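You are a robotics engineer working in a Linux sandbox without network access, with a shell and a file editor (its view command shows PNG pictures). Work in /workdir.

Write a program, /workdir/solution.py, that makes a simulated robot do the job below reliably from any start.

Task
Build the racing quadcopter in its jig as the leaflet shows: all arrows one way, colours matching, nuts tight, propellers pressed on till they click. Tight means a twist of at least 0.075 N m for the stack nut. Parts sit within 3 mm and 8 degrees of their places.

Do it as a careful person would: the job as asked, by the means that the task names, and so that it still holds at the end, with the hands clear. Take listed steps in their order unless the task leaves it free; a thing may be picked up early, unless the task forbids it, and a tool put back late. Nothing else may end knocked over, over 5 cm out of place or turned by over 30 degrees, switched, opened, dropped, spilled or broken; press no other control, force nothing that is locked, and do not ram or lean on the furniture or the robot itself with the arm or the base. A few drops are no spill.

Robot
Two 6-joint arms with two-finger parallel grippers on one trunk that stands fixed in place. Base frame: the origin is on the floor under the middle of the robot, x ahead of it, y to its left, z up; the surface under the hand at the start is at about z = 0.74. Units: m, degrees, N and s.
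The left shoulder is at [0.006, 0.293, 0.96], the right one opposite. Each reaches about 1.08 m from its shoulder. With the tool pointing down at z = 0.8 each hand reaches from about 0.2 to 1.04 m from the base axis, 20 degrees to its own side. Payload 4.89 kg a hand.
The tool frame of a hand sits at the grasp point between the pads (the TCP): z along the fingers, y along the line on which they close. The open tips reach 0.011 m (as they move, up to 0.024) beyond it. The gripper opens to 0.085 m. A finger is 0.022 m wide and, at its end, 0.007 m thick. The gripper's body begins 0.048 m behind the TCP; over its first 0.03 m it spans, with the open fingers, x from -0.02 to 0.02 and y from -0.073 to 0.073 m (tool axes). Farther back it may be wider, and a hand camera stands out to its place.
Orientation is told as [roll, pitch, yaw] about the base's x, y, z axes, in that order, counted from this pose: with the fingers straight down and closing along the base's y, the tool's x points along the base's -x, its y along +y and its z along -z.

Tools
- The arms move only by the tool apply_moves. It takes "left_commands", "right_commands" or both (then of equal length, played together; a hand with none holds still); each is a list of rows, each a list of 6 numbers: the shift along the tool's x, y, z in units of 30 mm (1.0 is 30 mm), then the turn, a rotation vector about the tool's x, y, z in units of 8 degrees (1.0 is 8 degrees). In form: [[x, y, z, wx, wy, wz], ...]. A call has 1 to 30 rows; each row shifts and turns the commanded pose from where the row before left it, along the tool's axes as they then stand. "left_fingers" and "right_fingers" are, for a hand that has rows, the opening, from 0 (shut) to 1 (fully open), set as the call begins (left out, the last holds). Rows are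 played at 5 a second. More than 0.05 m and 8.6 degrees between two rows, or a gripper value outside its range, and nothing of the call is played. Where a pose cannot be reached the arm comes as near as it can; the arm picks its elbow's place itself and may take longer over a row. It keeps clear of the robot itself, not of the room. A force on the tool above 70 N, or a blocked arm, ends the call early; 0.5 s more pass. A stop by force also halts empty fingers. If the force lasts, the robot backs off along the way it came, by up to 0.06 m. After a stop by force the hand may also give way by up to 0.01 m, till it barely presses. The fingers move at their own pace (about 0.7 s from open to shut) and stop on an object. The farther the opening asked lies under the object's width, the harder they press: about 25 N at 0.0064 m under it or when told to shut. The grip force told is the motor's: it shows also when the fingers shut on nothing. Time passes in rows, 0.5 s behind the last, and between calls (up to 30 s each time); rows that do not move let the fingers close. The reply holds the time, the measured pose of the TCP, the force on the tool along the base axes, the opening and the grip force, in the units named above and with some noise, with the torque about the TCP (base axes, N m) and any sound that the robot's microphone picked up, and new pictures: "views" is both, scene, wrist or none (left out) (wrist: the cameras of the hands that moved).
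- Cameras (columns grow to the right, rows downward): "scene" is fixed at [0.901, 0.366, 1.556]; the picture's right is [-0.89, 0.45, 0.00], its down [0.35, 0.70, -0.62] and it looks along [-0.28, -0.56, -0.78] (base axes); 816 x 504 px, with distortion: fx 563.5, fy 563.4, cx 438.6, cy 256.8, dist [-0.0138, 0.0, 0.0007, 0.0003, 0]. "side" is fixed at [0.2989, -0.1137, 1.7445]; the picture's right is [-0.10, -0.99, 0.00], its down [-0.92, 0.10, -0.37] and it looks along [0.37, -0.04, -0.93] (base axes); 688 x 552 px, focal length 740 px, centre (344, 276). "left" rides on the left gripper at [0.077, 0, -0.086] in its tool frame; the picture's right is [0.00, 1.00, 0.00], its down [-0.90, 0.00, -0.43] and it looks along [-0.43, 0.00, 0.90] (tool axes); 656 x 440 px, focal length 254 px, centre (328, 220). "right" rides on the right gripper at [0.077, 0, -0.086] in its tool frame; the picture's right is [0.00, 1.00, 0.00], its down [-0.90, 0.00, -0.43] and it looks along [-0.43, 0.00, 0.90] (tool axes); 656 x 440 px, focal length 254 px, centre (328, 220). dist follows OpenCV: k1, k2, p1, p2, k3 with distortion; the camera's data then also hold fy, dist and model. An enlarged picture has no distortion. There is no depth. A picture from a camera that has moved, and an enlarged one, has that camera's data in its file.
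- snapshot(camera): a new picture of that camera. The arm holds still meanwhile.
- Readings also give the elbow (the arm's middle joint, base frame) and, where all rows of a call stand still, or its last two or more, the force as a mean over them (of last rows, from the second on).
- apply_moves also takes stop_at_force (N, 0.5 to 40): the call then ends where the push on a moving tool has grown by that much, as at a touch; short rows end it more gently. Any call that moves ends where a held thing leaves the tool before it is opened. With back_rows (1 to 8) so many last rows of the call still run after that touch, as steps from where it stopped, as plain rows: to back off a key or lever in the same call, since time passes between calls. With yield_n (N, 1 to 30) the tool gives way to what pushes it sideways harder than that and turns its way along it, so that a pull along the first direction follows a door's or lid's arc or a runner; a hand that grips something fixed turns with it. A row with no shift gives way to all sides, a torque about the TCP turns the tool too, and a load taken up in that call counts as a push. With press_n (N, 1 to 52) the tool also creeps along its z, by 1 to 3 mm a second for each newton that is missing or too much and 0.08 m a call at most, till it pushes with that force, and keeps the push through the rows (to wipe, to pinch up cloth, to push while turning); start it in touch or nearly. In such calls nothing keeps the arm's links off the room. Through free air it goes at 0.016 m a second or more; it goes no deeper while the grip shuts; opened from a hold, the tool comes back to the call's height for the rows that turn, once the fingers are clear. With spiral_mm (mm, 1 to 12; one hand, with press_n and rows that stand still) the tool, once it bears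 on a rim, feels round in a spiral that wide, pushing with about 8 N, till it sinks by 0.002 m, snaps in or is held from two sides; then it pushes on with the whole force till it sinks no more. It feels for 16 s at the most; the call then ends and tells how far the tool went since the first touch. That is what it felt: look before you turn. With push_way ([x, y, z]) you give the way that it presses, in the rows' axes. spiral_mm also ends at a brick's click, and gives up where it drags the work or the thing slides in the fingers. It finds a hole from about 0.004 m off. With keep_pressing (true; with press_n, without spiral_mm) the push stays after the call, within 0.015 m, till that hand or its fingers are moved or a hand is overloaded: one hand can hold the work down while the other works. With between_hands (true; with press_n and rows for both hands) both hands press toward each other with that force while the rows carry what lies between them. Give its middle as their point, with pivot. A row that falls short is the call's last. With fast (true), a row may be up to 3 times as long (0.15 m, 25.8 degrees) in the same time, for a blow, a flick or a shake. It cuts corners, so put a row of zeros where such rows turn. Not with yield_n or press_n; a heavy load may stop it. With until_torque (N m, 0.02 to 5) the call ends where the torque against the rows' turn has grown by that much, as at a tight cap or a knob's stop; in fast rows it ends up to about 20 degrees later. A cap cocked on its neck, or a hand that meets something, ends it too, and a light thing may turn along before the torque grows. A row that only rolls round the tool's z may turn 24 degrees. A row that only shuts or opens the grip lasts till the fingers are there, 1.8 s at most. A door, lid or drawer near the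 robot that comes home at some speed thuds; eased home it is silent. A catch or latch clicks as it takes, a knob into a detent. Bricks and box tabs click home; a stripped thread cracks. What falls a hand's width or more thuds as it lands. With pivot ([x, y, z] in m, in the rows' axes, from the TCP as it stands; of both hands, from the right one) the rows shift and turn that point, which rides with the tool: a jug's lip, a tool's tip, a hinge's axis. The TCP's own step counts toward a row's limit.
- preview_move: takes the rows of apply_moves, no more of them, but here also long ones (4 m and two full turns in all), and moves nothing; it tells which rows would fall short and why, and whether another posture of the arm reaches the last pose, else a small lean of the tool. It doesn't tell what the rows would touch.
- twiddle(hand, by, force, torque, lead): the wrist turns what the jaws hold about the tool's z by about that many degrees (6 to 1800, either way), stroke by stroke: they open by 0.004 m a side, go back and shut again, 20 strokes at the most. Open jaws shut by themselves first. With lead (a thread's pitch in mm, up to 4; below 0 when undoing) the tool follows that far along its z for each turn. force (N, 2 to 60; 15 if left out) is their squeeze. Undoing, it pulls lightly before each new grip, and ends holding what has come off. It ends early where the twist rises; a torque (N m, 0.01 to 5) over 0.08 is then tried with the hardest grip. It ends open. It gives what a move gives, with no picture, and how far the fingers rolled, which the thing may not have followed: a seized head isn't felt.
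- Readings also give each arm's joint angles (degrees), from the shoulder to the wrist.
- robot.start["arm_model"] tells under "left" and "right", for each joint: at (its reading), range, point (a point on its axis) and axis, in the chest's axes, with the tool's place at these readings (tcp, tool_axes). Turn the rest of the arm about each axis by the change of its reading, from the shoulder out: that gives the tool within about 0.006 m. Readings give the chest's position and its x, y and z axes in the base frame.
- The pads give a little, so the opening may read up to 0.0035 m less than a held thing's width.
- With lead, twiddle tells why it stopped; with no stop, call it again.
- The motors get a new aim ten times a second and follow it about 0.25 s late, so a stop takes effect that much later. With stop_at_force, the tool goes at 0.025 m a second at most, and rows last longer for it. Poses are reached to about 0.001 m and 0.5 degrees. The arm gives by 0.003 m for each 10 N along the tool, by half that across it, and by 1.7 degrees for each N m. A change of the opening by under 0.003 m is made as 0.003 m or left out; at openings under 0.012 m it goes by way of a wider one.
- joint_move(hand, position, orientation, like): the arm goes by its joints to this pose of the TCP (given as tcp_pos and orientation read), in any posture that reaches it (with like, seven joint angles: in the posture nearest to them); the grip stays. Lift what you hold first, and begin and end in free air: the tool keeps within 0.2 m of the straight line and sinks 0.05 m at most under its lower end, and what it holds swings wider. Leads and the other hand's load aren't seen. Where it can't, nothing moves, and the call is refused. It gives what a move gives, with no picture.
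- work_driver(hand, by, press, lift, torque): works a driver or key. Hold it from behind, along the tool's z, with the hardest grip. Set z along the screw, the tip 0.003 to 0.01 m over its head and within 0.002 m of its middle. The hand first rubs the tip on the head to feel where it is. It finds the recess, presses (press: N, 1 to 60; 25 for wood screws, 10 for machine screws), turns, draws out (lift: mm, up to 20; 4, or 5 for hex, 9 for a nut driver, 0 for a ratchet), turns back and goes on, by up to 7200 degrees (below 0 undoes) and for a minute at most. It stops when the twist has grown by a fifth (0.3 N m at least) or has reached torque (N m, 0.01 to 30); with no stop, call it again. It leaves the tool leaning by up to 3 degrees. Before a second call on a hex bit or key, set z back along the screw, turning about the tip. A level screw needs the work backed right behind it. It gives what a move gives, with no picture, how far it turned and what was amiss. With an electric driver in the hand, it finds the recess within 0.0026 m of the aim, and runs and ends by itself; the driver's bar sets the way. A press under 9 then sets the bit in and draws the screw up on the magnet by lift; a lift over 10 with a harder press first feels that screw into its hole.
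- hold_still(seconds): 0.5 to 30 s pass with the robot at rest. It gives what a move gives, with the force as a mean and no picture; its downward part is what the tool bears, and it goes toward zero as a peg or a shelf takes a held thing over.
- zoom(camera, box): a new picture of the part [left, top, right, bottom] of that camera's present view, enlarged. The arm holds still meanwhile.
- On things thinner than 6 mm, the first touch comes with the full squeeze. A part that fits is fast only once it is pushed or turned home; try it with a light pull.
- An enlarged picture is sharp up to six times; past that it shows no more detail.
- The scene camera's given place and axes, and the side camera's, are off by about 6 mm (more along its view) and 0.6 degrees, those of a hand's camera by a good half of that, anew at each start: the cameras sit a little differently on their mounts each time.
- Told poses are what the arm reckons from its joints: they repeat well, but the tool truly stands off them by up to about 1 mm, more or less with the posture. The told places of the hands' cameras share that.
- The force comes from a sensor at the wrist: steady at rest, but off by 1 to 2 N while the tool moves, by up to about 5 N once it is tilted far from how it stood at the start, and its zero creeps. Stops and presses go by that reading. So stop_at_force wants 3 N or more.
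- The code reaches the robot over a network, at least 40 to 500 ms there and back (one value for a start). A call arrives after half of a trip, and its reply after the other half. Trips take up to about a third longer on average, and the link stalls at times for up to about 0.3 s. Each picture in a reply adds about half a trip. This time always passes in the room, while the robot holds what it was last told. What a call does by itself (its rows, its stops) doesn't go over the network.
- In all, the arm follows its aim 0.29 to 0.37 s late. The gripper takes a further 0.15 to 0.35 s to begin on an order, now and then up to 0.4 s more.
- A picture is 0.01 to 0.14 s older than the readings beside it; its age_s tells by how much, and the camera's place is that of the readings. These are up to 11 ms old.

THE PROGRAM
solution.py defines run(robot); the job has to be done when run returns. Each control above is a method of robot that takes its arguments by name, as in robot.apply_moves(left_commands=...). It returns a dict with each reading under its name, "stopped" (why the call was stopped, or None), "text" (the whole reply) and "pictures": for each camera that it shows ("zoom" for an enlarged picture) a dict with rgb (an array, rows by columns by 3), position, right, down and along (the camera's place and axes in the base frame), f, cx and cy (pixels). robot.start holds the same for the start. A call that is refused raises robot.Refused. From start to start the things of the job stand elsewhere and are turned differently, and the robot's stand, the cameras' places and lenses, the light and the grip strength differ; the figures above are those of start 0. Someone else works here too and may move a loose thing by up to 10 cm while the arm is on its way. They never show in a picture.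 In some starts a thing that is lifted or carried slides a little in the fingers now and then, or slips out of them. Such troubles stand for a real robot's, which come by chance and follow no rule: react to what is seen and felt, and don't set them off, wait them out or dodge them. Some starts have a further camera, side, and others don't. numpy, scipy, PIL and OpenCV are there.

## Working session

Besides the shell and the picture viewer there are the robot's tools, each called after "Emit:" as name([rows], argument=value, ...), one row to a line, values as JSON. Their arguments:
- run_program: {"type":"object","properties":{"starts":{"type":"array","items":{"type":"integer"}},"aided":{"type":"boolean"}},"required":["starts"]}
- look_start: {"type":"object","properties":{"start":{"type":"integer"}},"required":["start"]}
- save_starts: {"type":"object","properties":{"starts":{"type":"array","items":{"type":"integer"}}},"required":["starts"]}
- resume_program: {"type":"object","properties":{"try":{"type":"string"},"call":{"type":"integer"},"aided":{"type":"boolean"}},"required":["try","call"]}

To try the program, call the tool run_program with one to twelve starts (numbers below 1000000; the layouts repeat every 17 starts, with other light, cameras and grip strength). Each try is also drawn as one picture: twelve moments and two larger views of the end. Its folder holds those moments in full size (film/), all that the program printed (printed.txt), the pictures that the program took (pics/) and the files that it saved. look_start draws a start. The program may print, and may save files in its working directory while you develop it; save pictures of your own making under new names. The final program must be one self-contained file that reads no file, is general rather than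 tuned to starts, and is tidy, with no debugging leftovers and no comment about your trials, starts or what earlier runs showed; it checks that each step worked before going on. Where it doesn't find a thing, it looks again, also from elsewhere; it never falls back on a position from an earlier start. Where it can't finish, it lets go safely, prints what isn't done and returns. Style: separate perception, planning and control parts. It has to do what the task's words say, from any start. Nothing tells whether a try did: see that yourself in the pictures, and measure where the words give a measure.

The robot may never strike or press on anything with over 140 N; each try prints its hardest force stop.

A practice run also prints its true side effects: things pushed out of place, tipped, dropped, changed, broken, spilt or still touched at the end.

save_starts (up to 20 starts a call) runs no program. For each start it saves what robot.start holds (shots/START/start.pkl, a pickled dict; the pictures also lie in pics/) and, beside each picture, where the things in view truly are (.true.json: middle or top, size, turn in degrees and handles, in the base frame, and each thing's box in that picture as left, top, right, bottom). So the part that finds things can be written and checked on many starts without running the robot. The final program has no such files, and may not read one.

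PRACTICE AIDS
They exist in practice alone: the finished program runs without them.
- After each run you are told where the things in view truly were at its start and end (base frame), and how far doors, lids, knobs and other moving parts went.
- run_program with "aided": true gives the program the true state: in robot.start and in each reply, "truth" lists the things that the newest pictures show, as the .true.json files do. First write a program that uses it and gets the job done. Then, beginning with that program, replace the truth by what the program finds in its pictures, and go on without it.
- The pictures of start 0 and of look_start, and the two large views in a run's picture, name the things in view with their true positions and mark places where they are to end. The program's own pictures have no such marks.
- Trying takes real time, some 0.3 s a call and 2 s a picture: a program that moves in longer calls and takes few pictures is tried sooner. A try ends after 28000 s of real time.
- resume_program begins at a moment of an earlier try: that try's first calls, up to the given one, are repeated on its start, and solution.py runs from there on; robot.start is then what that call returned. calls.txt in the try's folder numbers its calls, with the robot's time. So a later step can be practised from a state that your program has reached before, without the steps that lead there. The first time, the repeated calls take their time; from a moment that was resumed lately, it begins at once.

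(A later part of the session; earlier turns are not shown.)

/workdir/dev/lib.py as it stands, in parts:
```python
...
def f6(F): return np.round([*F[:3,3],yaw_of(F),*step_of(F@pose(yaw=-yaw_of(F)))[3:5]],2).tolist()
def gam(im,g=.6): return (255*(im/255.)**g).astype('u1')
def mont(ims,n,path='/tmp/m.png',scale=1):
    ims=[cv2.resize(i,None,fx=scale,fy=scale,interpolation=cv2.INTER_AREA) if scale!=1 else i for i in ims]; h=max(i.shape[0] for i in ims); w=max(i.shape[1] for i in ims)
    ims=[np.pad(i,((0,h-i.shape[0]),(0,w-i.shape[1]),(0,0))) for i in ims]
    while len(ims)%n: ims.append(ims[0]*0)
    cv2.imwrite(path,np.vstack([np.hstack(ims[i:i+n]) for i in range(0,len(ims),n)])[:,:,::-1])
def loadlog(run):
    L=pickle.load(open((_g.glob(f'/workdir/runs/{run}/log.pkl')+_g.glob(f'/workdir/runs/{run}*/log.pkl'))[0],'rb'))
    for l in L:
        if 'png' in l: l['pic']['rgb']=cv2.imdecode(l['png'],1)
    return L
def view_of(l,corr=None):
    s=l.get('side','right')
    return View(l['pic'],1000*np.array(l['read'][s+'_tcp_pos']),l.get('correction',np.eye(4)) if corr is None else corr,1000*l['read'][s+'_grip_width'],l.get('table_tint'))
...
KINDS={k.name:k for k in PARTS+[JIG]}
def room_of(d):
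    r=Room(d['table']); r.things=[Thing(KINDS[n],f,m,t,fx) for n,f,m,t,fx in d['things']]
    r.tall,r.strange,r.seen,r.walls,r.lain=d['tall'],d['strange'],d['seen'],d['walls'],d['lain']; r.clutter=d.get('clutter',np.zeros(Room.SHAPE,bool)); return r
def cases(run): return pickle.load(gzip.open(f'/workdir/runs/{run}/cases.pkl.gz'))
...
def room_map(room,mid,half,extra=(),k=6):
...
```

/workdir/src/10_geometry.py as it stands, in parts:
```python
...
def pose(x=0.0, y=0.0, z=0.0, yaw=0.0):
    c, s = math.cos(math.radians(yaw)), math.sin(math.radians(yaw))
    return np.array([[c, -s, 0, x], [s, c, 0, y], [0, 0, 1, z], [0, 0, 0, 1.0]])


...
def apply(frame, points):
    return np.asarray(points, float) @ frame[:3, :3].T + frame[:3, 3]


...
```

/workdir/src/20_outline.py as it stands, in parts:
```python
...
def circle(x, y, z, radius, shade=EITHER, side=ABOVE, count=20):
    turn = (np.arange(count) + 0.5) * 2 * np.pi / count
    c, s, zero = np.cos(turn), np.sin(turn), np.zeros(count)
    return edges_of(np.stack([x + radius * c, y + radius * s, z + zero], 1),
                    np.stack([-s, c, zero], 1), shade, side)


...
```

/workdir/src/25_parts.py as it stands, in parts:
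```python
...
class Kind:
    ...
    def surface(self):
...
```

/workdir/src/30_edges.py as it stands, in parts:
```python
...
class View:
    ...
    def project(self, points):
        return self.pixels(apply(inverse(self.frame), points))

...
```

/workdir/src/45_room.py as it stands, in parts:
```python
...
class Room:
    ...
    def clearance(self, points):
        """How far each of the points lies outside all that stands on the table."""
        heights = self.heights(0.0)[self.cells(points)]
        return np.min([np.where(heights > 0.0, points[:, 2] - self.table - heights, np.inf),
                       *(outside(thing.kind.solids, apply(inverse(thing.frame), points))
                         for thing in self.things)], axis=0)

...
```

View /tmp/m.png

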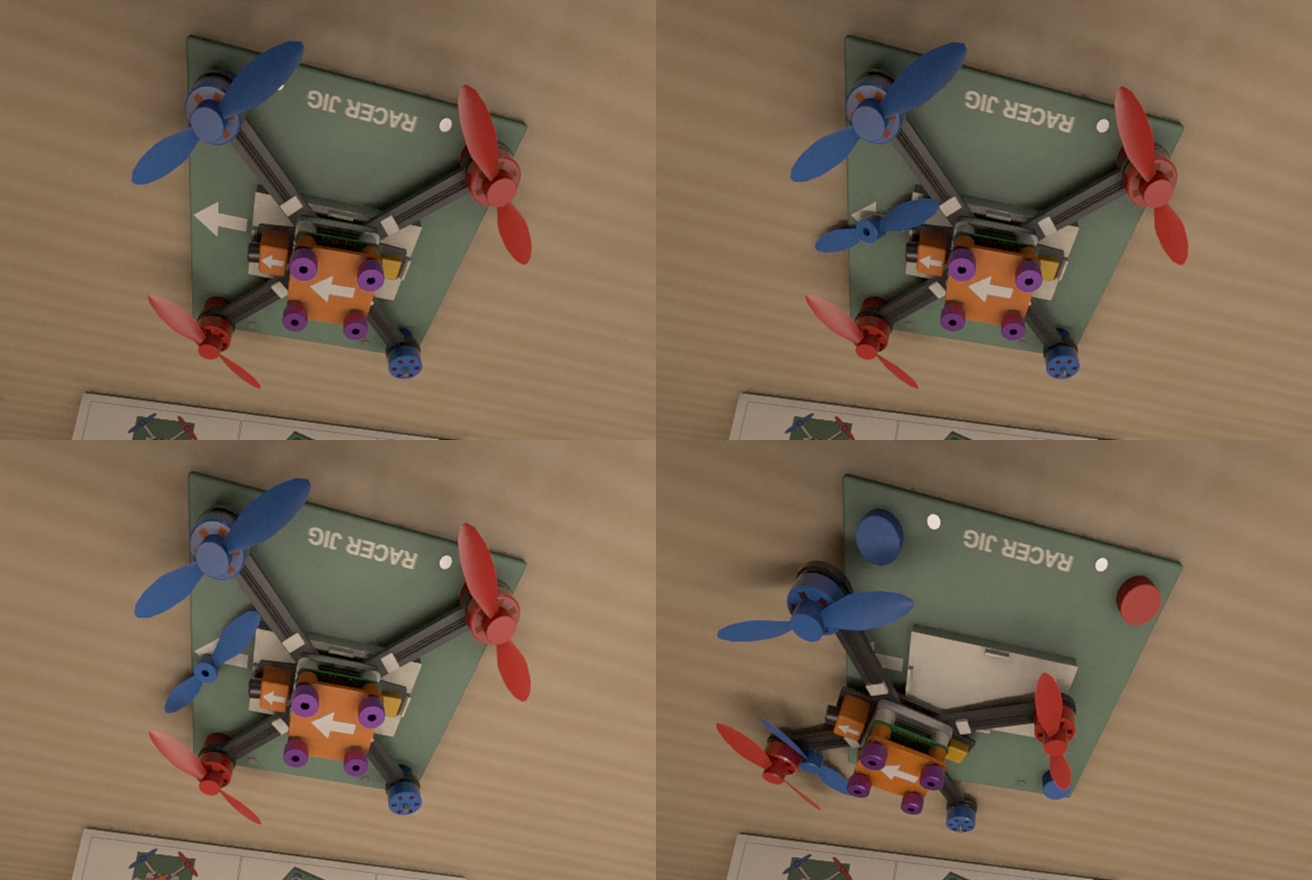

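```bash
cd /workdir; cat src/55_plan_stray.py; cat src/50_plan.py
```

```text
# ======================================================================================
# Planning: taking up a stray part, one that lies anyhow, and standing it on the table
# ======================================================================================

STEEPEST_PINCH = 62.0
SETTING_LEANS = np.array([leaning(lean) for lean in range(-76, 77, 4)])
SETTING_ROLLS = (0, 30, -30, 155, -155, 70, -70, 110, -110)
# How far the finger tips pass the middle of a hold, and the pads stand aside; and how poor each is.
PINCH_DEPTHS = ((8.0, 0.0), (5.0, 0.15), (3.0, 0.45), (1.0, 1.3))
PINCH_ASIDES = ((0.0, 0.0), (4.5, 0.2), (-4.5, 0.2), (7.5, 0.5), (-7.5, 0.5))
DRAG_WAYS = [length * pose(yaw=turn)[:3, 0] for turn in range(0, 360, 15) for length in (12, 24, 38)]
# The spots of the shut finger tips that may rest on a stray, each with the hand's lean.
DRAG_RESTS = [(x, y, lean) for x, lean in ((0, 0), (7, 0), (-7, 0), (11, 20), (-11, -20))
              for y in (0.0, 3.5, -3.5)]

# The hand's pose in a stray's axes, the width between the pads, and how wide they open before.
Pinch = namedtuple("Pinch", "frame width opening")


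def slant(frames):
    """How far a part in these poses is from standing upright."""
    return np.degrees(np.arccos(np.clip(frames[..., 2, 2], -1, 1)))


def lowest(points):
    """How low points in a hand's axes come, for each of the hand's leans."""
    return (SETTING_LEANS[:, 2, :3] @ points.T).min(1)


def pinch_options(thing):
    """The pinches of a stray that come from above, each with how poor it is, the best first."""
    options = []
    for hold in thing.kind.holds:
        hand_low = lowest(hand_skin(round(hold.width))) - 1.5
        off_middle = 0.02 * np.hypot(*(hold.frame[:2, 3] - [thing.kind.grip.x, 0.0]))
        for lean in range(-180, 180, 10):
            turned = hold.frame @ leaning(lean)
            tilt, roll = tilt_of(thing.frame @ turned), abs((thing.frame @ turned)[2, 1])
            if tilt > STEEPEST_PINCH:
                continue
            part_low = lowest(apply(inverse(turned), thing.kind.surface.points[:500]))
            left = slant(SETTING_LEANS @ inverse(turned))
            for (beyond, shallow), (aside, askew) in itertools.product(PINCH_DEPTHS, PINCH_ASIDES):
                offset = [aside, 0.0, tip_depth(hold.width) - beyond]
                hand_clear = SETTING_LEANS[:, 2, :3] @ offset + hand_low > part_low
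                least = left[hand_clear].min(initial=999.0)
                cost = max(least - 8.0, 0.0) / 14.0 + (tilt / 50.0) ** 2 + roll + off_middle
                options.append((cost + shallow + askew, hold, turned @ pose(*offset)))
    return sorted((option for option in options if option[0] < 30.0), key=lambda option: option[0])


def drawn_back(hand, distance):
    """A hand's pose drawn back along its pads, as steeply upward as that can be."""
    return hand @ pose(*distance * unit(hand[2, :3] * [1.0, 0.0, 1.0]))


def is_among(hand, others):
    return any(np.abs(step_of(inverse(other) @ hand)).max() < 12.0 for other in others)


def plan_pinch(room, arm, thing, spurned):
    """The best way to take a stray, or None. It keeps away from the spurned poses of the hand."""
    def passes_part(hands, opening):
        points = hand_skin(round(opening))
        return all(thing.kind.shape(apply(inverse(thing.frame) @ hand, points)).min() > 0.8
                   for hand in hands)

    best, least = None, np.inf
    for cost, hold, frame in pinch_options(thing):
        if cost > least:
            break
        way = [drawn_back(thing.frame @ frame, distance) for distance in (0.0, 12.0, 28.0)]
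        if is_among(way[0], spurned) \
                or apply(way[0], hand_skin(round(hold.width)))[:, 2].min() < room.table + 0.8 \
                or not passes_part(way[:1], hold.width + 4.0):
            continue
        for gap, narrow in ((16.0, 0.0), (10.0, 0.3), (6.0, 0.9)):
            opening = hold.width + gap
            if cost + narrow < least and passes_part(way, opening):
                room_there = spacing(room, arm, way[0], opening)
                total = cost + narrow + math.log(6.0 / max(room_there, 1e-9))
                if room_there and total < least and all(spacing(room, arm, hand, opening)
                                                        for hand in way[1:]):
                    best, least = Pinch(frame, hold.width, opening), total
    return best


def plan_setting(room, arm, thing, pinch):
    """The hand's pose in which a pinched stray meets the free table, as upright as can be."""
    held = inverse(pinch.frame)
    points = apply(held, thing.kind.surface.points)
    middle = (points.min(0) + points.max(0)) / 2
    lifts, left = -lowest(points), slant(SETTING_LEANS @ held)
    possible = np.flatnonzero(lifts + lowest(hand_skin(round(pinch.width))) > 1.0)
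    size = np.linalg.norm(points - middle, axis=1).max()
    for clearing in (size + 45.0, size + 20.0, size, 0.6 * size):
        places = (place for place in open_places(room, arm, thing.middle)
                  if room.headroom(clearing * spiral(150) + [*place, room.table], 9.0) > -0.5)
        places = list(itertools.islice(places, 0, 100, 10))
        for index in possible[np.argsort(left[possible])]:
            turned = pose(*-apply(SETTING_LEANS[index], middle)[:2]) @ SETTING_LEANS[index]
            for (x, y), roll in itertools.product(places, SETTING_ROLLS):
                yaw = arm.heading(pose(x, y)) + roll
                hand = pose(x, y, room.table + lifts[index], yaw) @ turned
                if spacing(room, arm, hand, pinch.opening) >= 4.0 \
                        and room.headroom(apply(hand, points), 9.0) > -0.5:
                    return hand
    return None


def drag_ways(room, points):
    """The level shifts that nothing bars to a stray's points, the one to the openest place first."""
    least = min(room.clearance(points).min(), 0.0) - 1.0
    ways = [way for way in DRAG_WAYS if all(room.clearance(points + share * way).min() > least
                                            for share in np.linspace(0.1, 1.0, 7))]
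    return sorted(ways, key=lambda way: -room.clearance(points + way + [0, 0, 12]).clip(max=14).sum())


def plan_drag(room, arm, thing, spurned):
    """Where shut fingers can rest on a stray, and the shift that drags it into the open; or None."""
    points = apply(thing.frame, thing.kind.surface.points)
    tops = points[np.argsort(0.3 * np.hypot(*(points - thing.middle)[:, :2].T) - points[:, 2])]
    hands = [pose(*top, arm.heading(thing.frame) + roll) @ leaning(lean) @ pose(-x, -y, tip_depth(0))
             for top in tops[[0, 8, 20, 45, 90]] for x, y, lean in DRAG_RESTS
             for roll in range(-150, 151, 15)]
    hands = [hand for hand in hands if not is_among(hand, spurned)
             and spacing(room, arm, raised(hand, -1.5), 0.0)
             and thing.kind.shape(apply(inverse(thing.frame) @ hand, hand_skin(0))).min() > -1.0]
    for way in drag_ways(room, points[:500])[:24]:
        for least in (2.5, 1.2):
            for hand in hands:
                if all(spacing(room, arm, pose(*share * way) @ raised(hand, -1.5), 0.0) >= least
                       for share in np.linspace(0.0, 1.0, 6)):
                    return hand, way
    return None
# ======================================================================================
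# Planning: the leaflet's steps, and where a hand looks, grasps and travels
# ======================================================================================

GRASP_GAP, RELEASE_GAP = 8.0, 6.0       # how much wider than a part the fingers open
WALL_GAP = 20.0
TRAVEL_MARGIN, TRAVEL_HEIGHT = 9.0, 36.0
FREE_VIEW = 9.0                         # the angle from the fingers' way that they hide least
# Ways to take a part that lies awkwardly: how poor each is, the hand's lean, and its offset.
GRASP_VARIANTS = sorted(
    (abs(lean) / 20.0 + np.abs(offset) @ [0.08, 0.3, 0.2], lean, offset)
    for lean in (0, 10, -10, 20, -20, 30, -30, 40, -40)
    for offset in ((0, 0, 0), (6, 0, 0), (-6, 0, 0), (0, 2.5, 1.5), (0, -2.5, 1.5), (0, 0, 3)))

# A part's place, in the axes of the thing that carries it (an index into the seats, or None for
# the jig). Its underside has to come down from the height entry to get there.
Seat = namedtuple("Seat", "kind carrier frame entry")
# The hand's pose in a part's axes, and the turn about the upright at which the part is put down.
Grasp = namedtuple("Grasp", "frame turn")
# The arm that moves a loose part, its hand's pose in the part's axes, and the part's new pose.
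Shift = namedtuple("Shift", "arm frame spot")


def leaflet_seats():
    """Every part's seat, in the order of the leaflet's steps."""
    def on_screws(kind, x, y, z, yaw=0.0):
        return Seat(kind, 0, pose(x, y, z, yaw), SCREW_TOP - z)

    arms = [("red", 45), ("blue", -45), ("red", -135), ("blue", 135)]
    crosswise = [SCREWS[index] for index in (0, 2, 1, 3)]
    return [Seat(BOTTOM_PLATE, None, pose(z=JIG_BED), 6.0),
            *(on_screws(MOTOR_ARM[colour], 0, 0, 2.9, yaw) for colour, yaw in arms),
            on_screws(SPEED_CONTROLLER, 0, 0, 8.2),
            *(on_screws(SLEEVE, x, y, 16.5) for x, y in SCREWS),
            on_screws(FLIGHT_CONTROLLER, 0, 0, 28.7),
            on_screws(TOP_PLATE, 0, 0, 30.8),
            *(on_screws(NUT, x, y, 46.1) for x, y in crosswise),
            *(Seat(PROPELLER[colour], 1 + index, pose(MOTOR_AT, 0, MOTOR_TOP + 1.2, 90),
                   SHAFT_TOP - MOTOR_TOP - 1.2) for index, (colour, _) in enumerate(arms))]


def finished_model(seats, jig):
    """All parts as they will stand when the job is done."""
    things = []
    for seat in seats:
        carrier = jig if seat.carrier is None else things[seat.carrier]
        things.append(Thing(seat.kind, carrier.frame @ seat.frame, fixed=True))
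    return things


def body_points(arm, frame, opening):
    return np.concatenate([apply(frame, hand_skin(round(opening))), arm.links(frame)])


def spacing(room, arm, frame, opening, without=None):
    """How well the hand fits in at this pose: the room to its sides (mm), or zero."""
    if not arm.reaches(frame, 12.0):
        return 0.0
    points = body_points(arm, frame, opening)
    if room.wall_gap(points) < WALL_GAP:
        return 0.0
    margins = itertools.takewhile(lambda margin: room.headroom(points, margin, without, 1.0) > 0.3,
                                  (1.2, 2.5, 4.0, 6.0))
    return max(margins, default=0.0)


def route(room, arm, start, goal, points):
    """Poses from start to goal that lift the points, in the hand's axes, over what is between."""
    frames = [start, *arm.path(start, goal, 30.0)]
    lowest = []
    for frame in frames:
        body = np.concatenate([apply(frame, points), arm.links(frame)])
        lowest.append(frame[2, 3] + max(TRAVEL_MARGIN - room.headroom(body, TRAVEL_MARGIN),
                                        room.table + TRAVEL_HEIGHT - body[:, 2].min()))
    return [raised(frame, max(0.0, max(lowest[max(index - 1, 0):index + 2]) - frame[2, 3]))
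            for index, frame in enumerate(frames)]


def eye_pose(eye, target, yaw):
    """The hand's pose with its camera at eye and the target in the free part of its picture."""
    ahead, _, down = apply(inverse(pose(*eye, yaw)), target)
    lean = FREE_VIEW - math.degrees(math.atan2(ahead, -down))
    return pose(*eye, yaw) @ leaning(lean) @ pose(*-CAMERA[:3, 3])


def is_open(room, arm, frame):
    """Whether the arm reaches this pose and has plenty of room there."""
    points = body_points(arm, frame, FULL_OPENING)
    return arm.reaches(frame, 12.0) and room.wall_gap(points) > 2 * WALL_GAP \
        and room.headroom(points, 24.0) > 24.0


def viewpoint(room, arm, target, offset):
    """A pose with the camera looking at the target from as near the offset as there is room for."""
    eye = np.add(target, offset)
    home = np.array([520.0, 0.6 * arm.base[1], room.table + 450.0])
    frames = (eye_pose(eye + share * (home - eye), target, 0.0) for share in np.linspace(0, 1, 21))
    return next((frame for frame in frames if is_open(room, arm, frame)),
                eye_pose(home, target, 0.0))


def grasp_frame(grip, turn, lean=0.0, offset=(0.0, 0.0, 0.0)):
    height = max(grip.height, 11.0 * abs(math.sin(math.radians(lean))) + 1.0)
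    return pose(grip.x, 0.0, height, turn) @ pose(*offset) @ leaning(lean) \
        @ pose(z=tip_depth(grip.width))


def plan_fitting(room, arm, thing, spot, place):
    """The best upright grasp with which a part can be taken from a spot and fitted, or None."""
    grip, symmetry = thing.kind.grip, thing.kind.symmetry
    takes, puts = {}, {}
    for turn in grip.turns:
        take, put = spot @ grasp_frame(grip, turn), place @ grasp_frame(grip, turn)
        view_distance = apart(put @ CAMERA, place)
        if view_distance < 135.0:
            takes[turn] = (spacing(room, arm, take, grip.width + GRASP_GAP, thing), arm.roll(take))
            puts[turn] = (spacing(room, arm, put, grip.width + RELEASE_GAP, thing), arm.roll(put),
                          view_distance)
    options = [(math.log(takes[a][0] * puts[b][0]) - puts[b][2] / 150.0
                - (abs(takes[a][1] - puts[b][1]) + abs(puts[b][1])) / 600.0, a, b)
               for a in takes for b in puts
               if takes[a][0] and puts[b][0] and (not symmetry or (a - b) % symmetry == 0)]
    if not options:
        return None
    _, a, b = max(options)
    return Grasp(grasp_frame(grip, a), b - a)


def open_places(room, arm, near):
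    """Places on the bare table within the arm's easy reach, the nearest to a point first."""
    clear = shrunk(room.seen & ~room.strange, 45) & room.among_things()
    places = room.places[::6, ::6][clear[::6, ::6]]
    for x, y in sorted(places, key=lambda place: np.hypot(*(place - near[:2]))):
        upright = pose(x, y, room.table + 30.0)
        if arm.spare(upright) > 30.0 and room.wall_gap(arm.links(upright)) > 2 * WALL_GAP:
            yield x, y


def free_spots(room, arm, thing):
    """Poses on the table at which a part would have room all round."""
    for x, y in open_places(room, arm, thing.middle):
        for turn in (0, 45, -45, 90, -90) if thing.kind.symmetry else (0,):
            spot = pose(x, y, room.table, yaw_of(thing.frame) + turn) @ pose(-thing.kind.grip.x)
            if room.headroom(apply(spot, thing.kind.surface.points[:300]), 22.0, thing) > -0.5:
                yield spot


def any_grasps(room, arms, thing):
    """The ways to take a part at all, the best first: each an arm and its hand's pose."""
    grip = thing.kind.grip
    grasps = []
    for cost, lean, offset in GRASP_VARIANTS:
        if grasps and cost - math.log(6.0) > min(grasp[0] for grasp in grasps) + 0.3:
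            break
        for arm in arms:
            for turn in grip.turns:
                frame = grasp_frame(grip, turn, lean, offset)
                room_there = spacing(room, arm, thing.frame @ frame, grip.width + GRASP_GAP, thing)
                if room_there:
                    grasps.append((cost + (arm is not arms[0]) * 0.6 - math.log(room_there)
                                   + abs(arm.roll(thing.frame @ frame)) / 400.0, arm, frame))
    return [grasp[1:] for grasp in sorted(grasps, key=lambda grasp: grasp[0])]


def plan_shift(room, fitter, thing, grasps, place):
    """How to move a part, by one of the grasps, to a spot from which the fitter can fit it."""
    opening = thing.kind.grip.width + GRASP_GAP
    for spot in free_spots(room, fitter, thing) if grasps else ():
        if plan_fitting(room, fitter, thing, spot, place):
            for arm, frame in grasps[:6]:
                if spacing(room, arm, spot @ frame, opening, thing) >= 4.0:
                    return Shift(arm, frame, spot)
    return None
```

```bash
cd /workdir; cat src/60_hand.py; cat src/45_room.py | sed -n 1,140p
```

```text
# ======================================================================================
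# Control: moving a hand and taking its pictures
# ======================================================================================

class Trouble(Exception):
    """The job cannot go on."""


class Slip(Exception):
    """A part has left the fingers."""


DROOP = 7.0         # how far a part is allowed to turn between the pads on its way
ARM_GIVE = 0.3      # along the fingers, for each newton
STILL = np.zeros(6)

# A part in the fingers, its pose in the hand's axes, and its width between the pads.
Load = namedtuple("Load", "thing frame width")


class Link:
    """The robot and its latest readings."""

    def __init__(self, robot):
        self.robot = robot
        self.readings = dict(robot.start)

    def call(self, name, **arguments):
        try:
            reply = getattr(self.robot, name)(**arguments)
        except self.robot.Refused as refusal:
            raise Trouble(f"{name} was refused: {refusal}") from refusal
        self.readings.update(reply)
        return reply


class Hand:
    """One hand. Its pose has z up along the fingers and its camera on the side of -x."""

    def __init__(self, link, side, room):
        self.link, self.side, self.room = link, side, room
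        self.arm = Arm(link.readings["arm_model"][side], link.readings["chest position"])
        self.aim = self.pose
        self.load = None
        self.correction = np.eye(4)
        self.table_tint = None

    def reading(self, name):
        return self.link.readings[f"{self.side}_{name}"]

    @property
    def pose(self):
        result = pose(*(1000.0 * np.asarray(self.reading("tcp_pos"))))
        result[:3, :3] = Rotation.from_euler("xyz", self.reading("orientation"), True).as_matrix()
        return result

    @property
    def width(self):
        return 1000.0 * self.reading("grip_width")

    def play(self, steps, opening=None, **options):
        """Plays steps, given in the hand's axes, as one call."""
        options[f"{self.side}_commands"] = [(step * ROW_UNITS).tolist() for step in steps]
        if opening is not None:
            options[f"{self.side}_fingers"] = float(np.clip(opening / FULL_OPENING, 0.0, 1.0))
        reply = self.link.call("apply_moves", **options)
        for step in steps:
            self.aim = self.aim @ nudge(step)
        error = step_of(inverse(self.aim) @ self.pose)
        astray = reply["stopped"] or np.abs(error).max() > 1.5
        self.aim = self.aim @ nudge(error if astray else error / 2)
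        self.check_load(reply)
        return reply

    def check_load(self, reply):
        if self.load and (self.width < 0.5 * self.load.width
                          or "left the tool" in (reply["stopped"] or "")):
            thing, frame, width = self.load
            thing.frame, self.load = self.pose @ frame, None
            self.set_fingers(width + RELEASE_GAP)
            self.move(raised(self.aim, 60.0))
            raise Slip(thing)

    def move(self, *goals, opening=None, stride=40.0, **options):
        """Goes through the goals in straight lines. Returns why it was stopped, or None."""
        steps, last = [], self.aim
        for goal in goals:
            for point in self.arm.path(last, goal, stride):
                steps.append(step_of(inverse(last) @ point))
                last = point
        for first in range(0, len(steps), MOST_ROWS):
            reply = self.play(steps[first:first + MOST_ROWS], opening, **options)
            opening = None
            if reply["stopped"]:
                return reply["stopped"]
        return None

    def travel(self, goal, opening=None):
        """Rises, crosses over whatever is in the way, and sinks to the goal."""
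        points = hand_skin(round(max(self.width, opening or 0.0)))
        if self.load:
            held = self.load.thing.kind.surface.points[:700]
            points = np.concatenate([points, *(apply(leaning(angle) @ self.load.frame, held)
                                               for angle in (-DROOP, DROOP))])
        way = route(self.room, self.arm, self.aim, goal, points)
        if way[0][2, 3] > self.aim[2, 3] + 3.0:
            self.move(way[0], stride=20.0)
        stopped = self.move(*way[1:], opening=opening)
        if not stopped and way[-1][2, 3] > goal[2, 3] + 0.5:
            stopped = self.move(goal, stride=20.0)
        if stopped:
            raise Trouble(f"the {self.side} arm was stopped on its way: {stopped}")

    def settle(self, goal, point):
        """Comes down to the goal until a point, in the hand's axes, is right over its place."""
        for attempt in range(4):
            self.move(*([raised(goal, 4.0)] if attempt else []), goal, stride=10.0)
            if np.hypot(*(apply(self.pose, point) - apply(goal, point))[:2]) < 0.45:
                return

    def ease_to(self, goal, force):
        """Goes slowly to the goal unless that much force stops it. Tells whether it was stopped."""
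        return bool(self.move(goal, stride=4.0, stop_at_force=force))

    def press(self, force):
        """Pushes down with that force and eases off again. Tells whether something clicked."""
        reply = self.play([STILL] * 8, press_n=force)
        for _ in range(4):
            push = self.reading("contact_force")[2]
            if push > 2.0:
                self.play([step_of(pose(z=ARM_GIVE * push)), STILL, STILL, STILL])
        self.aim = self.pose
        return "snap" in reply["text"]

    def set_fingers(self, opening):
        self.play([STILL] * 4, opening)

    def look(self, points=None):
        """A picture, enlarged as far as still shows all the points."""
        width, height = PICTURE_SIZE
        box = [0.0, 0.0, float(width), float(height)]
        if points is not None:
            seen = apply(inverse(self.pose @ CAMERA @ self.correction), points)
            pixels = FOCAL_LENGTH * seen[:, :2] / np.maximum(seen[:, 2:], 10.0) + PICTURE_SIZE / 2
            low, high = np.clip([pixels.min(0), pixels.max(0)], 0, PICTURE_SIZE)
            half = PICTURE_SIZE / 2 * np.clip(((high - low) / PICTURE_SIZE).max(), 1 / 6, 1)
            middle = np.clip((low + high) / 2, half, PICTURE_SIZE - half)
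            box = [float(edge) for edge in (*(middle - half), *(middle + half))]
        if box[2] - box[0] > 0.95 * width:
            picture = self.link.call("snapshot", camera=self.side)["pictures"][self.side]
        else:
            picture = self.link.call("zoom", camera=self.side, box=box)["pictures"]["zoom"]
        return View(picture, self.pose[:3, 3], self.correction, self.width, self.table_tint)
# ======================================================================================
# Perception: the room, with its tall things, its walls and what lies on the table
# ======================================================================================

def tall_points(first, second, table):
    """Points on things well above the table, from two pictures taken side by side."""
    lens = np.array([[first.f, 0, first.centre[0]], [0, first.f, first.centre[1]], [0, 0, 1]])
    between = inverse(first.frame) @ second.frame
    greys = [cv2.cvtColor(view.rgb, cv2.COLOR_RGB2GRAY) for view in (first, second)]
    greys[1] = cv2.warpPerspective(greys[1], lens @ between[:3, :3] @ np.linalg.inv(lens),
                                   greys[1].shape[::-1], borderMode=cv2.BORDER_REPLICATE)
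    span = 80
    matcher = cv2.StereoSGBM_create(0, span, 5, 200, 1600, 1, 31, 15, 300, 1)
    padded = [np.pad(grey, ((0, 0), (span, 0)), "edge") for grey in greys]
    shift = matcher.compute(*padded)[:, span:] / 16.0
    light = np.log(cv2.GaussianBlur(greys[0].astype(np.float32), (0, 0), 1.0) + 20.0)
    rows, columns = np.nonzero((np.abs(np.gradient(light, axis=1)) > 0.035) & (shift > 8.0))
    depth = first.f * between[0, 3] / shift[rows, columns]
    flat = (np.stack([columns, rows], 1) - first.centre) / first.f
    points = apply(first.frame, np.column_stack([flat * depth[:, None], depth]))
    return points[(points[:, 2] > table + 40.0) & (depth < 750.0) & first.shows(points)
                  & second.shows(points)]


def table_edges(view, table):
    """The long lines where the bare table steps into shade: each an outward normal and offset."""
    light = np.log(view.blurred(0.7).mean(-1) + 10.0)
    slope = np.dstack(np.gradient(light)[::-1])
    sharp = cv2.Canny(*(np.int16(1000 * slope[..., axis]) for axis in (0, 1)), 35, 60,
                      L2gradient=True) > 0
    pixels, darker = np.argwhere(sharp)[:, ::-1], -unit(slope[sharp])
    inside = np.clip(np.round(pixels - 6 * darker), 0, PICTURE_SIZE - 1).astype(int)
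    eye = view.frame[:2, 3]
    points = view.on_level(pixels, table)
    outward = (darker * (pixels - view.project([*eye, table]))).sum(1) > 0
    sharp[sharp] = keep = bare_table(view)[inside[:, 1], inside[:, 0]] & outward \
        & view.shows(points) & (np.linalg.norm(points[:, :2] - eye, axis=1) < 1200.0)
    lines = cv2.HoughLines(sharp.astype(np.uint8), 1.5, math.radians(0.25), 80)
    edges = []
    for rho, theta in [] if lines is None else lines[:30, 0]:
        across = np.array([math.cos(theta), math.sin(theta)])
        on_line = (np.abs(pixels @ across - rho) < 1.5) & (np.abs(darker @ across) > 0.9)
        chosen = points[keep & on_line, :2]
        if len(chosen) > 80:
            along, normal = np.linalg.svd(chosen - chosen.mean(0), full_matrices=False)[2]
            normal = normal * np.sign((chosen.mean(0) - eye) @ normal)
            if 10.0 * len(np.unique(chosen @ along // 10.0)) > 300.0:
                edges.append((normal, float(chosen.mean(0) @ normal)))
    return edges


def disc(radius):
    size = 2 * round(radius / Room.CELL) + 1
    return cv2.getStructuringElement(cv2.MORPH_ELLIPSE, (size, size))


def grown(mask, margin):
    return cv2.dilate(mask.astype(np.uint8), disc(margin)) > 0


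def shrunk(mask, margin):
    return cv2.erode(mask.astype(np.uint8), disc(margin)) > 0


def large_patches(mask, area):
    _, labels, sizes, _ = cv2.connectedComponentsWithStats(mask.astype(np.uint8))
    return (labels > 0) & (sizes[labels, cv2.CC_STAT_AREA] * Room.CELL ** 2 > area)


class Room:
    """The known things, the walls, and a map of how high everything else stands."""

    CELL = 3.0
    CORNER, SHAPE = np.array([0.0, -1200.0]), (500, 700)
    STRANGE_HEIGHT = 40.0       # what is allowed for things that are no parts and not tall

    def __init__(self, table):
        self.table = table
        self.things, self.walls, self.lain = [], [], []
        self.tall = np.zeros(self.SHAPE, np.float32)
        self.seen, self.strange, self.clutter = np.zeros((3, *self.SHAPE), bool)
        self.places = self.CORNER + self.CELL * np.dstack(np.indices(self.SHAPE))
        self._reliefs, self._heights = {}, {}

    def cells(self, points):
        index = np.round((points[..., :2] - self.CORNER) / self.CELL).astype(int)
        index = np.clip(index, 0, np.array(self.SHAPE) - 1)
        return index[..., 0], index[..., 1]

    def under(self, points):
        """Which cells lie under the points."""
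        mask = np.zeros(self.SHAPE, bool)
        mask[self.cells(points)] = True
        return mask

    def set_relief(self, side, views):
        """Takes in the walls that a hand's pictures show, and the tall things in the first two."""
        points = tall_points(*views[:2], self.table)
        points = points[large_patches(grown(self.under(points), 6), 5000.0)[self.cells(points)]]
        edges = [edge for view in views for edge in table_edges(view, self.table)]
        walls = [(normal, offset) for normal, offset in edges if offset > 0
                 and np.sum(points[:, :2] @ normal > offset + 20.0) <= 0.02 * len(points)]
        self._reliefs[side] = points, walls
        self.walls = [wall for _, walls in self._reliefs.values() for wall in walls]
        self.map_tall()

    def map_tall(self):
        """Maps the tall things, but for low points where only the table or a part is seen to be."""
        points = np.concatenate([points for points, _ in self._reliefs.values()])
        unexplained = (self.strange | ~self.seen)[self.cells(points)]
        points = points[unexplained | (points[:, 2] > self.table + 90.0)]
        relief = np.zeros(self.SHAPE, np.float32)
        np.maximum.at(relief, self.cells(points), points[:, 2] - self.table)
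        self.tall = cv2.dilate(cv2.morphologyEx(relief, cv2.MORPH_CLOSE, disc(30)), disc(9))
        self._heights = {}

    def mark_clutter(self):
        """Counts all that is no part by now as clutter."""
        self.map_tall()
        self.clutter |= grown(self.strange | ~self.seen | (self.tall > 0), 3)

    def update(self, views):
        """Takes in what lies on the table as these pictures show it."""
        found = [thing for view in views for thing in search(view, PARTS, self.table)
                 if thing.merit > SURE_MERIT or not self.clutter[self.cells(thing.middle)]]
        self.things = [thing for thing in self.things if thing.fixed
                       or not any(view.shows(thing.extent(4.0)).all() for view in views)]
        for thing in sorted(found, key=lambda thing: -thing.merit):
            if not any(old.covers(thing.middle) or thing.covers(old.middle) for old in self.things):
                self.things.append(thing)
                self.lain.append(thing.middle)
        self.map_strange(views)

    def map_strange(self, views):
        """Marks where the pictures show neither the bare table nor a known thing."""
        points = np.dstack([self.places, np.full(self.SHAPE, self.table)])
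        shown, explained = np.zeros((2, *self.SHAPE), bool)
        for view in views:
            pixels = view.project(points)
            inside = ((pixels > 0) & (pixels < PICTURE_SIZE - 1)).all(-1)
```

```bash
cd /workdir; sed -n 140,238p src/45_room.py; cat > /tmp/a.py <<'E'
exec(open('/workdir/dev/lib.py').read())
C,P=cases('030_start74')
p=P[9]; r=room_of(p['room']); k=KINDS[p['kind']]
pts=apply(p['frame'],k.surface.points)
for dz in range(0,60,4):
    print(dz, r.clearance(pts+[0,0,dz]).min().round(1),end=' | ')
hand=pose(654.63,-271.3,774.94); 
print()
for t in r.things:
    if t.fixed and 'prop' in t.kind.name: print(t.kind.name,f6(t.frame))
mont([room_map(r,(660,-230),120,[(pts,(255,0,0))],k=9)],1)
E
python3 /tmp/a.py
```

```text
            inside = ((pixels > 0) & (pixels < PICTURE_SIZE - 1)).all(-1)
            inside[inside] = view.shows(points[inside])
            columns, rows = np.round(pixels[inside]).astype(int).T
            known = bare_table(view) | silhouettes(view, self.things, 4.0)
            explained[inside] |= known[rows, columns]
            shown |= inside
        self.strange[shown] = large_patches(shown & ~explained, 50.0)[shown]
        self.seen |= shown
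        self._heights = {}

    def loose(self, kind):
        """The loose parts of a kind, the surest first."""
        return sorted((thing for thing in self.things if thing.kind is kind and not thing.fixed),
                      key=lambda thing: -thing.merit)

    def cover(self, thing, margin):
        """Which cells lie under a thing that lies anyhow, or within margin of that."""
        return grown(self.under(apply(thing.frame, thing.kind.surface.points)), margin)

    def dismiss(self, thing):
        """Counts what was taken for a part as something foreign, to be left alone."""
        self.things.remove(thing)
        self.strange |= self.cover(thing, 3.0)
        self.clutter |= self.cover(thing, 6.0)
        self._heights = {}

    def explain(self, thing):
        """Clears the strange patches that a part accounts for."""
        self.strange &= self.clutter | ~self.cover(thing, 24.0)
        self._heights = {}

    def odd_places(self, near):
        """The middles of the strange patches that were not there at first, the nearest first.

        Those beside clutter come later, as they may be that clutter seen from elsewhere."""
        new = np.uint8(self.strange & ~self.clutter)
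        _, _, sizes, middles = cv2.connectedComponentsWithStats(new)
        places = self.CORNER + self.CELL * middles[1:][sizes[1:, cv2.CC_STAT_AREA] > 5, ::-1]
        doubt = 200.0 * grown(self.clutter, 9)
        return sorted((place for place in places if self.wall_gap(place[None]) > 0.0),
                      key=lambda place: math.dist(place, near[:2]) + doubt[self.cells(place)])

    def blinds(self, without=None):
        """The boxes of the fixed things, which hide what lies behind them."""
        return [blind for thing in self.things if thing.fixed and thing is not without
                for blind in blinds_of(thing.kind, thing.frame)]

    def among_things(self):
        """Which cells lie between places where things were seen, and so are surely on the table."""
        mask = np.zeros(self.SHAPE, np.uint8)
        rows, columns = self.cells(np.array(self.lain))
        hull = cv2.convexHull(np.int32(np.stack([columns, rows], 1)))
        return cv2.fillConvexPoly(mask, hull, 1) > 0

    def together_with(self, things):
        """The room as it would be with these things in it as well."""
        room = copy.copy(self)
        room.things = self.things + things
        return room

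    def without_loose(self):
        """The room less the loose parts, which a finger may at need push aside."""
        room = copy.copy(self)
        room.things = [thing for thing in self.things if thing.fixed]
        room.strange = shrunk(self.strange & self.clutter, 3)
        room.tall, room._heights = cv2.erode(self.tall, disc(9)), {}
        return room

    def heights(self, margin):
        if margin not in self._heights:
            heights = np.maximum(self.tall, self.strange * np.float32(self.STRANGE_HEIGHT))
            self._heights[margin] = cv2.dilate(heights, disc(margin))
        return self._heights[margin]

    def headroom(self, points, margin, without=None, enough=np.inf):
        """How far the points stay above everything that is within margin to their sides."""
        over_map = points[:, 2] - self.table - self.heights(margin)[self.cells(points)]
        least = over_map.min(initial=enough)
        low = points[points[:, 2] < self.table + 90.0 + least]
        for thing in self.things:
            if thing is not without:
                local = (low - thing.frame[:3, 3]) @ thing.frame[:3, :3]
                near = (np.abs(local[:, :2]) < thing.kind.bounds[:2] + margin).all(1)
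                local = local[near & (local[:, 2] < thing.kind.bounds[2] + least)]
                for solid in thing.kind.solids if len(local) else ():
                    over = local[beside(solid, local) < margin, 2]
                    least = min(least, over.min(initial=np.inf) - solid.top)
        return float(least)

    def clearance(self, points):
        """How far each of the points lies outside all that stands on the table."""
        heights = self.heights(0.0)[self.cells(points)]
        return np.min([np.where(heights > 0.0, points[:, 2] - self.table - heights, np.inf),
                       *(outside(thing.kind.solids, apply(inverse(thing.frame), points))
                         for thing in self.things)], axis=0)

    def wall_gap(self, points):
        return min((offset - (points[:, :2] @ normal).max() for normal, offset in self.walls),
                   default=np.inf)
0 -0.4 | 4 2.5 | 8 2.7 | 12 2.9 | 16 5.6 | 20 8.6 | 24 10.0 | 28 6.5 | 32 3.4 | 36 0.0 | 40 -3.0 | 44 -3.7 | 48 -2.2 | 52 1.8 | 56 5.8 | 
red propeller [723.02, -274.34, 788.27, 32.06, 0.0, 0.0]
blue propeller [570.99, -241.31, 788.52, 122.24, 0.0, 0.0]
red propeller [605.92, -87.6, 788.56, -148.25, 0.0, 0.0]
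```

View /tmp/m.png

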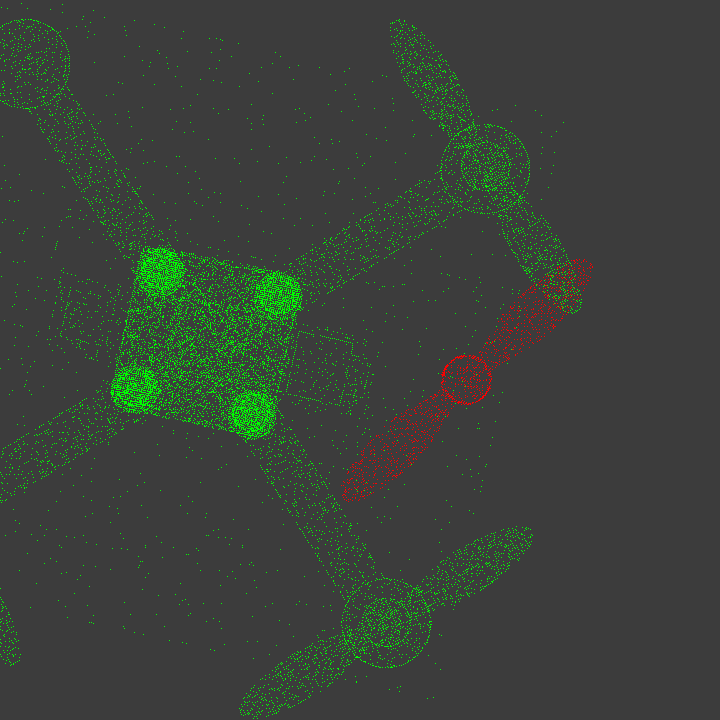

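```bash
cd /workdir; grep -nE "^(DROP|SLIP|LOCATE|CASE|DRAG|RESCUE)" runs/030_start73/trace.txt | cut -c1-170| sed -n 1,200p | grep -A8 "DROP spacer" | head -30; cat > /tmp/a.py <<'E'
exec(open('/workdir/dev/lib.py').read())
C,P=cases('030_start73')
for i,c in enumerate(C):
    if c['kind']=='spacer sleeve' and c['ref']: print(i,c['pics'],c['ref'])
E
python3 /tmp/a.py; sed -n 1,155p src/70_scout.py | grep -A22 "def watch"
```

```text
421:DROP spacer sleeve nook 8 -42 z 39
423:SLIP spacer sleeve [671.95, -278.85, 778.97, 7.2, -0.13, 0.06]
430:CASE spacer sleeve 3
431:LOCATE spacer sleeve [672.18, -278.65, 749.44, -126.61, 2.89, -3.79] tilt 5 edges 0.41 filled 0.63 before 0.01 share 0.88 sup 157
433:RESCUE spacer sleeve right [663.39, -277.28, 776.76, 158.39, 2.89, -3.79] [745.33, -118.34, 767.7, 13.45, 0.0, 0.0] 0
453:CASE spacer sleeve 4
454:LOCATE spacer sleeve [737.8, -120.32, 750.81, 113.81, -89.4, -155.79] tilt 180 edges 0.61 filled 0.67 before 0.00 share 0.97 sup 236
494:DROP spacer sleeve nook 42 20 z 48
496:SLIP spacer sleeve [724.13, -326.5, 787.67, 83.4, -0.12, 0.16]
503:CASE spacer sleeve 5
504:LOCATE spacer sleeve [685.73, -301.93, 780.64, 77.62, -67.64, 22.97] tilt 71 edges -0.08 filled -0.69 before 0.49 share 0.52 sup -31
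516:CASE spacer sleeve 6
517:LOCATE spacer sleeve [325.85, -168.92, 766.04, 125.46, -103.49, 57.09] tilt 118 edges -0.45 filled 0.68 before 0.00 share 0.29 sup -174
524:CASE spacer sleeve 7
525:LOCATE spacer sleeve [308.44, -308.02, 756.45, -107.57, 11.29, -116.36] tilt 117 edges -0.42 filled 0.40 before 0.00 share 0.27 sup -162
532:CASE spacer sleeve 8
3 [122, 123, 124] [117, 118, 119]
5 [137, 138, 139] [132, 133, 134]
17 [191, 192, 193] [132, 133, 134]
26 [234, 235, 236] [132, 133, 134]
    def watch(self, point, half):
        """Three pictures, from three sides, of what lies within half of a point on the table."""
        hand, views = self.use(self.right), []
        middle = np.array([point[0], point[1], self.room.table + 20.0])
        for offset in WATCH_OFFSETS:
            hand.travel(viewpoint(self.room, hand.arm, middle, offset), FULL_OPENING)
            views.append(hand.look(middle + [(half * a, half * b, 0.0) for a, b in CORNERS]))
        return views

    def look_around(self, point):
        """Pictures of what lies within two hands' breadth or so of a point."""
        hand = self.use(self.right)
        return [self.look_down(hand, point[0] + ahead, point[1], TILE_HALF, 360.0)
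                for ahead in (-70.0, 70.0)]
```

```bash
cd /workdir; grep -n "WATCH_OFFSETS =" -B2 -A2 src/70_scout.py; cat > /tmp/a.py <<'E'
exec(open('/workdir/dev/lib.py').read())
L=loadlog('030_start73')
ims=[]
for i in (137,138,139):
    v=view_of(L[i]); im=gam(v.rgb,.7); u=v.project(np.array([725,-326,768.]))
    cv2.circle(im,tuple(int(a) for a in u),24,(0,255,0),1); ims.append(im)
v=view_of(L[132]); ims.append(gam(v.rgb,.7))
mont(ims,2)
E
python3 /tmp/a.py
```

```text
6-TILE_ROWS, TILE_COLUMNS = (400.0, 600.0, 800.0, 1000.0), (-620.0, -300.0, 20.0, 320.0)
7-TILE_HALF, TILE_HEIGHT = (145.0, 215.0), 420.0
8:WATCH_OFFSETS = ((50.0, 160.0, 280.0), (-170.0, 0.0, 280.0), (50.0, -160.0, 280.0))
9-
10-
```

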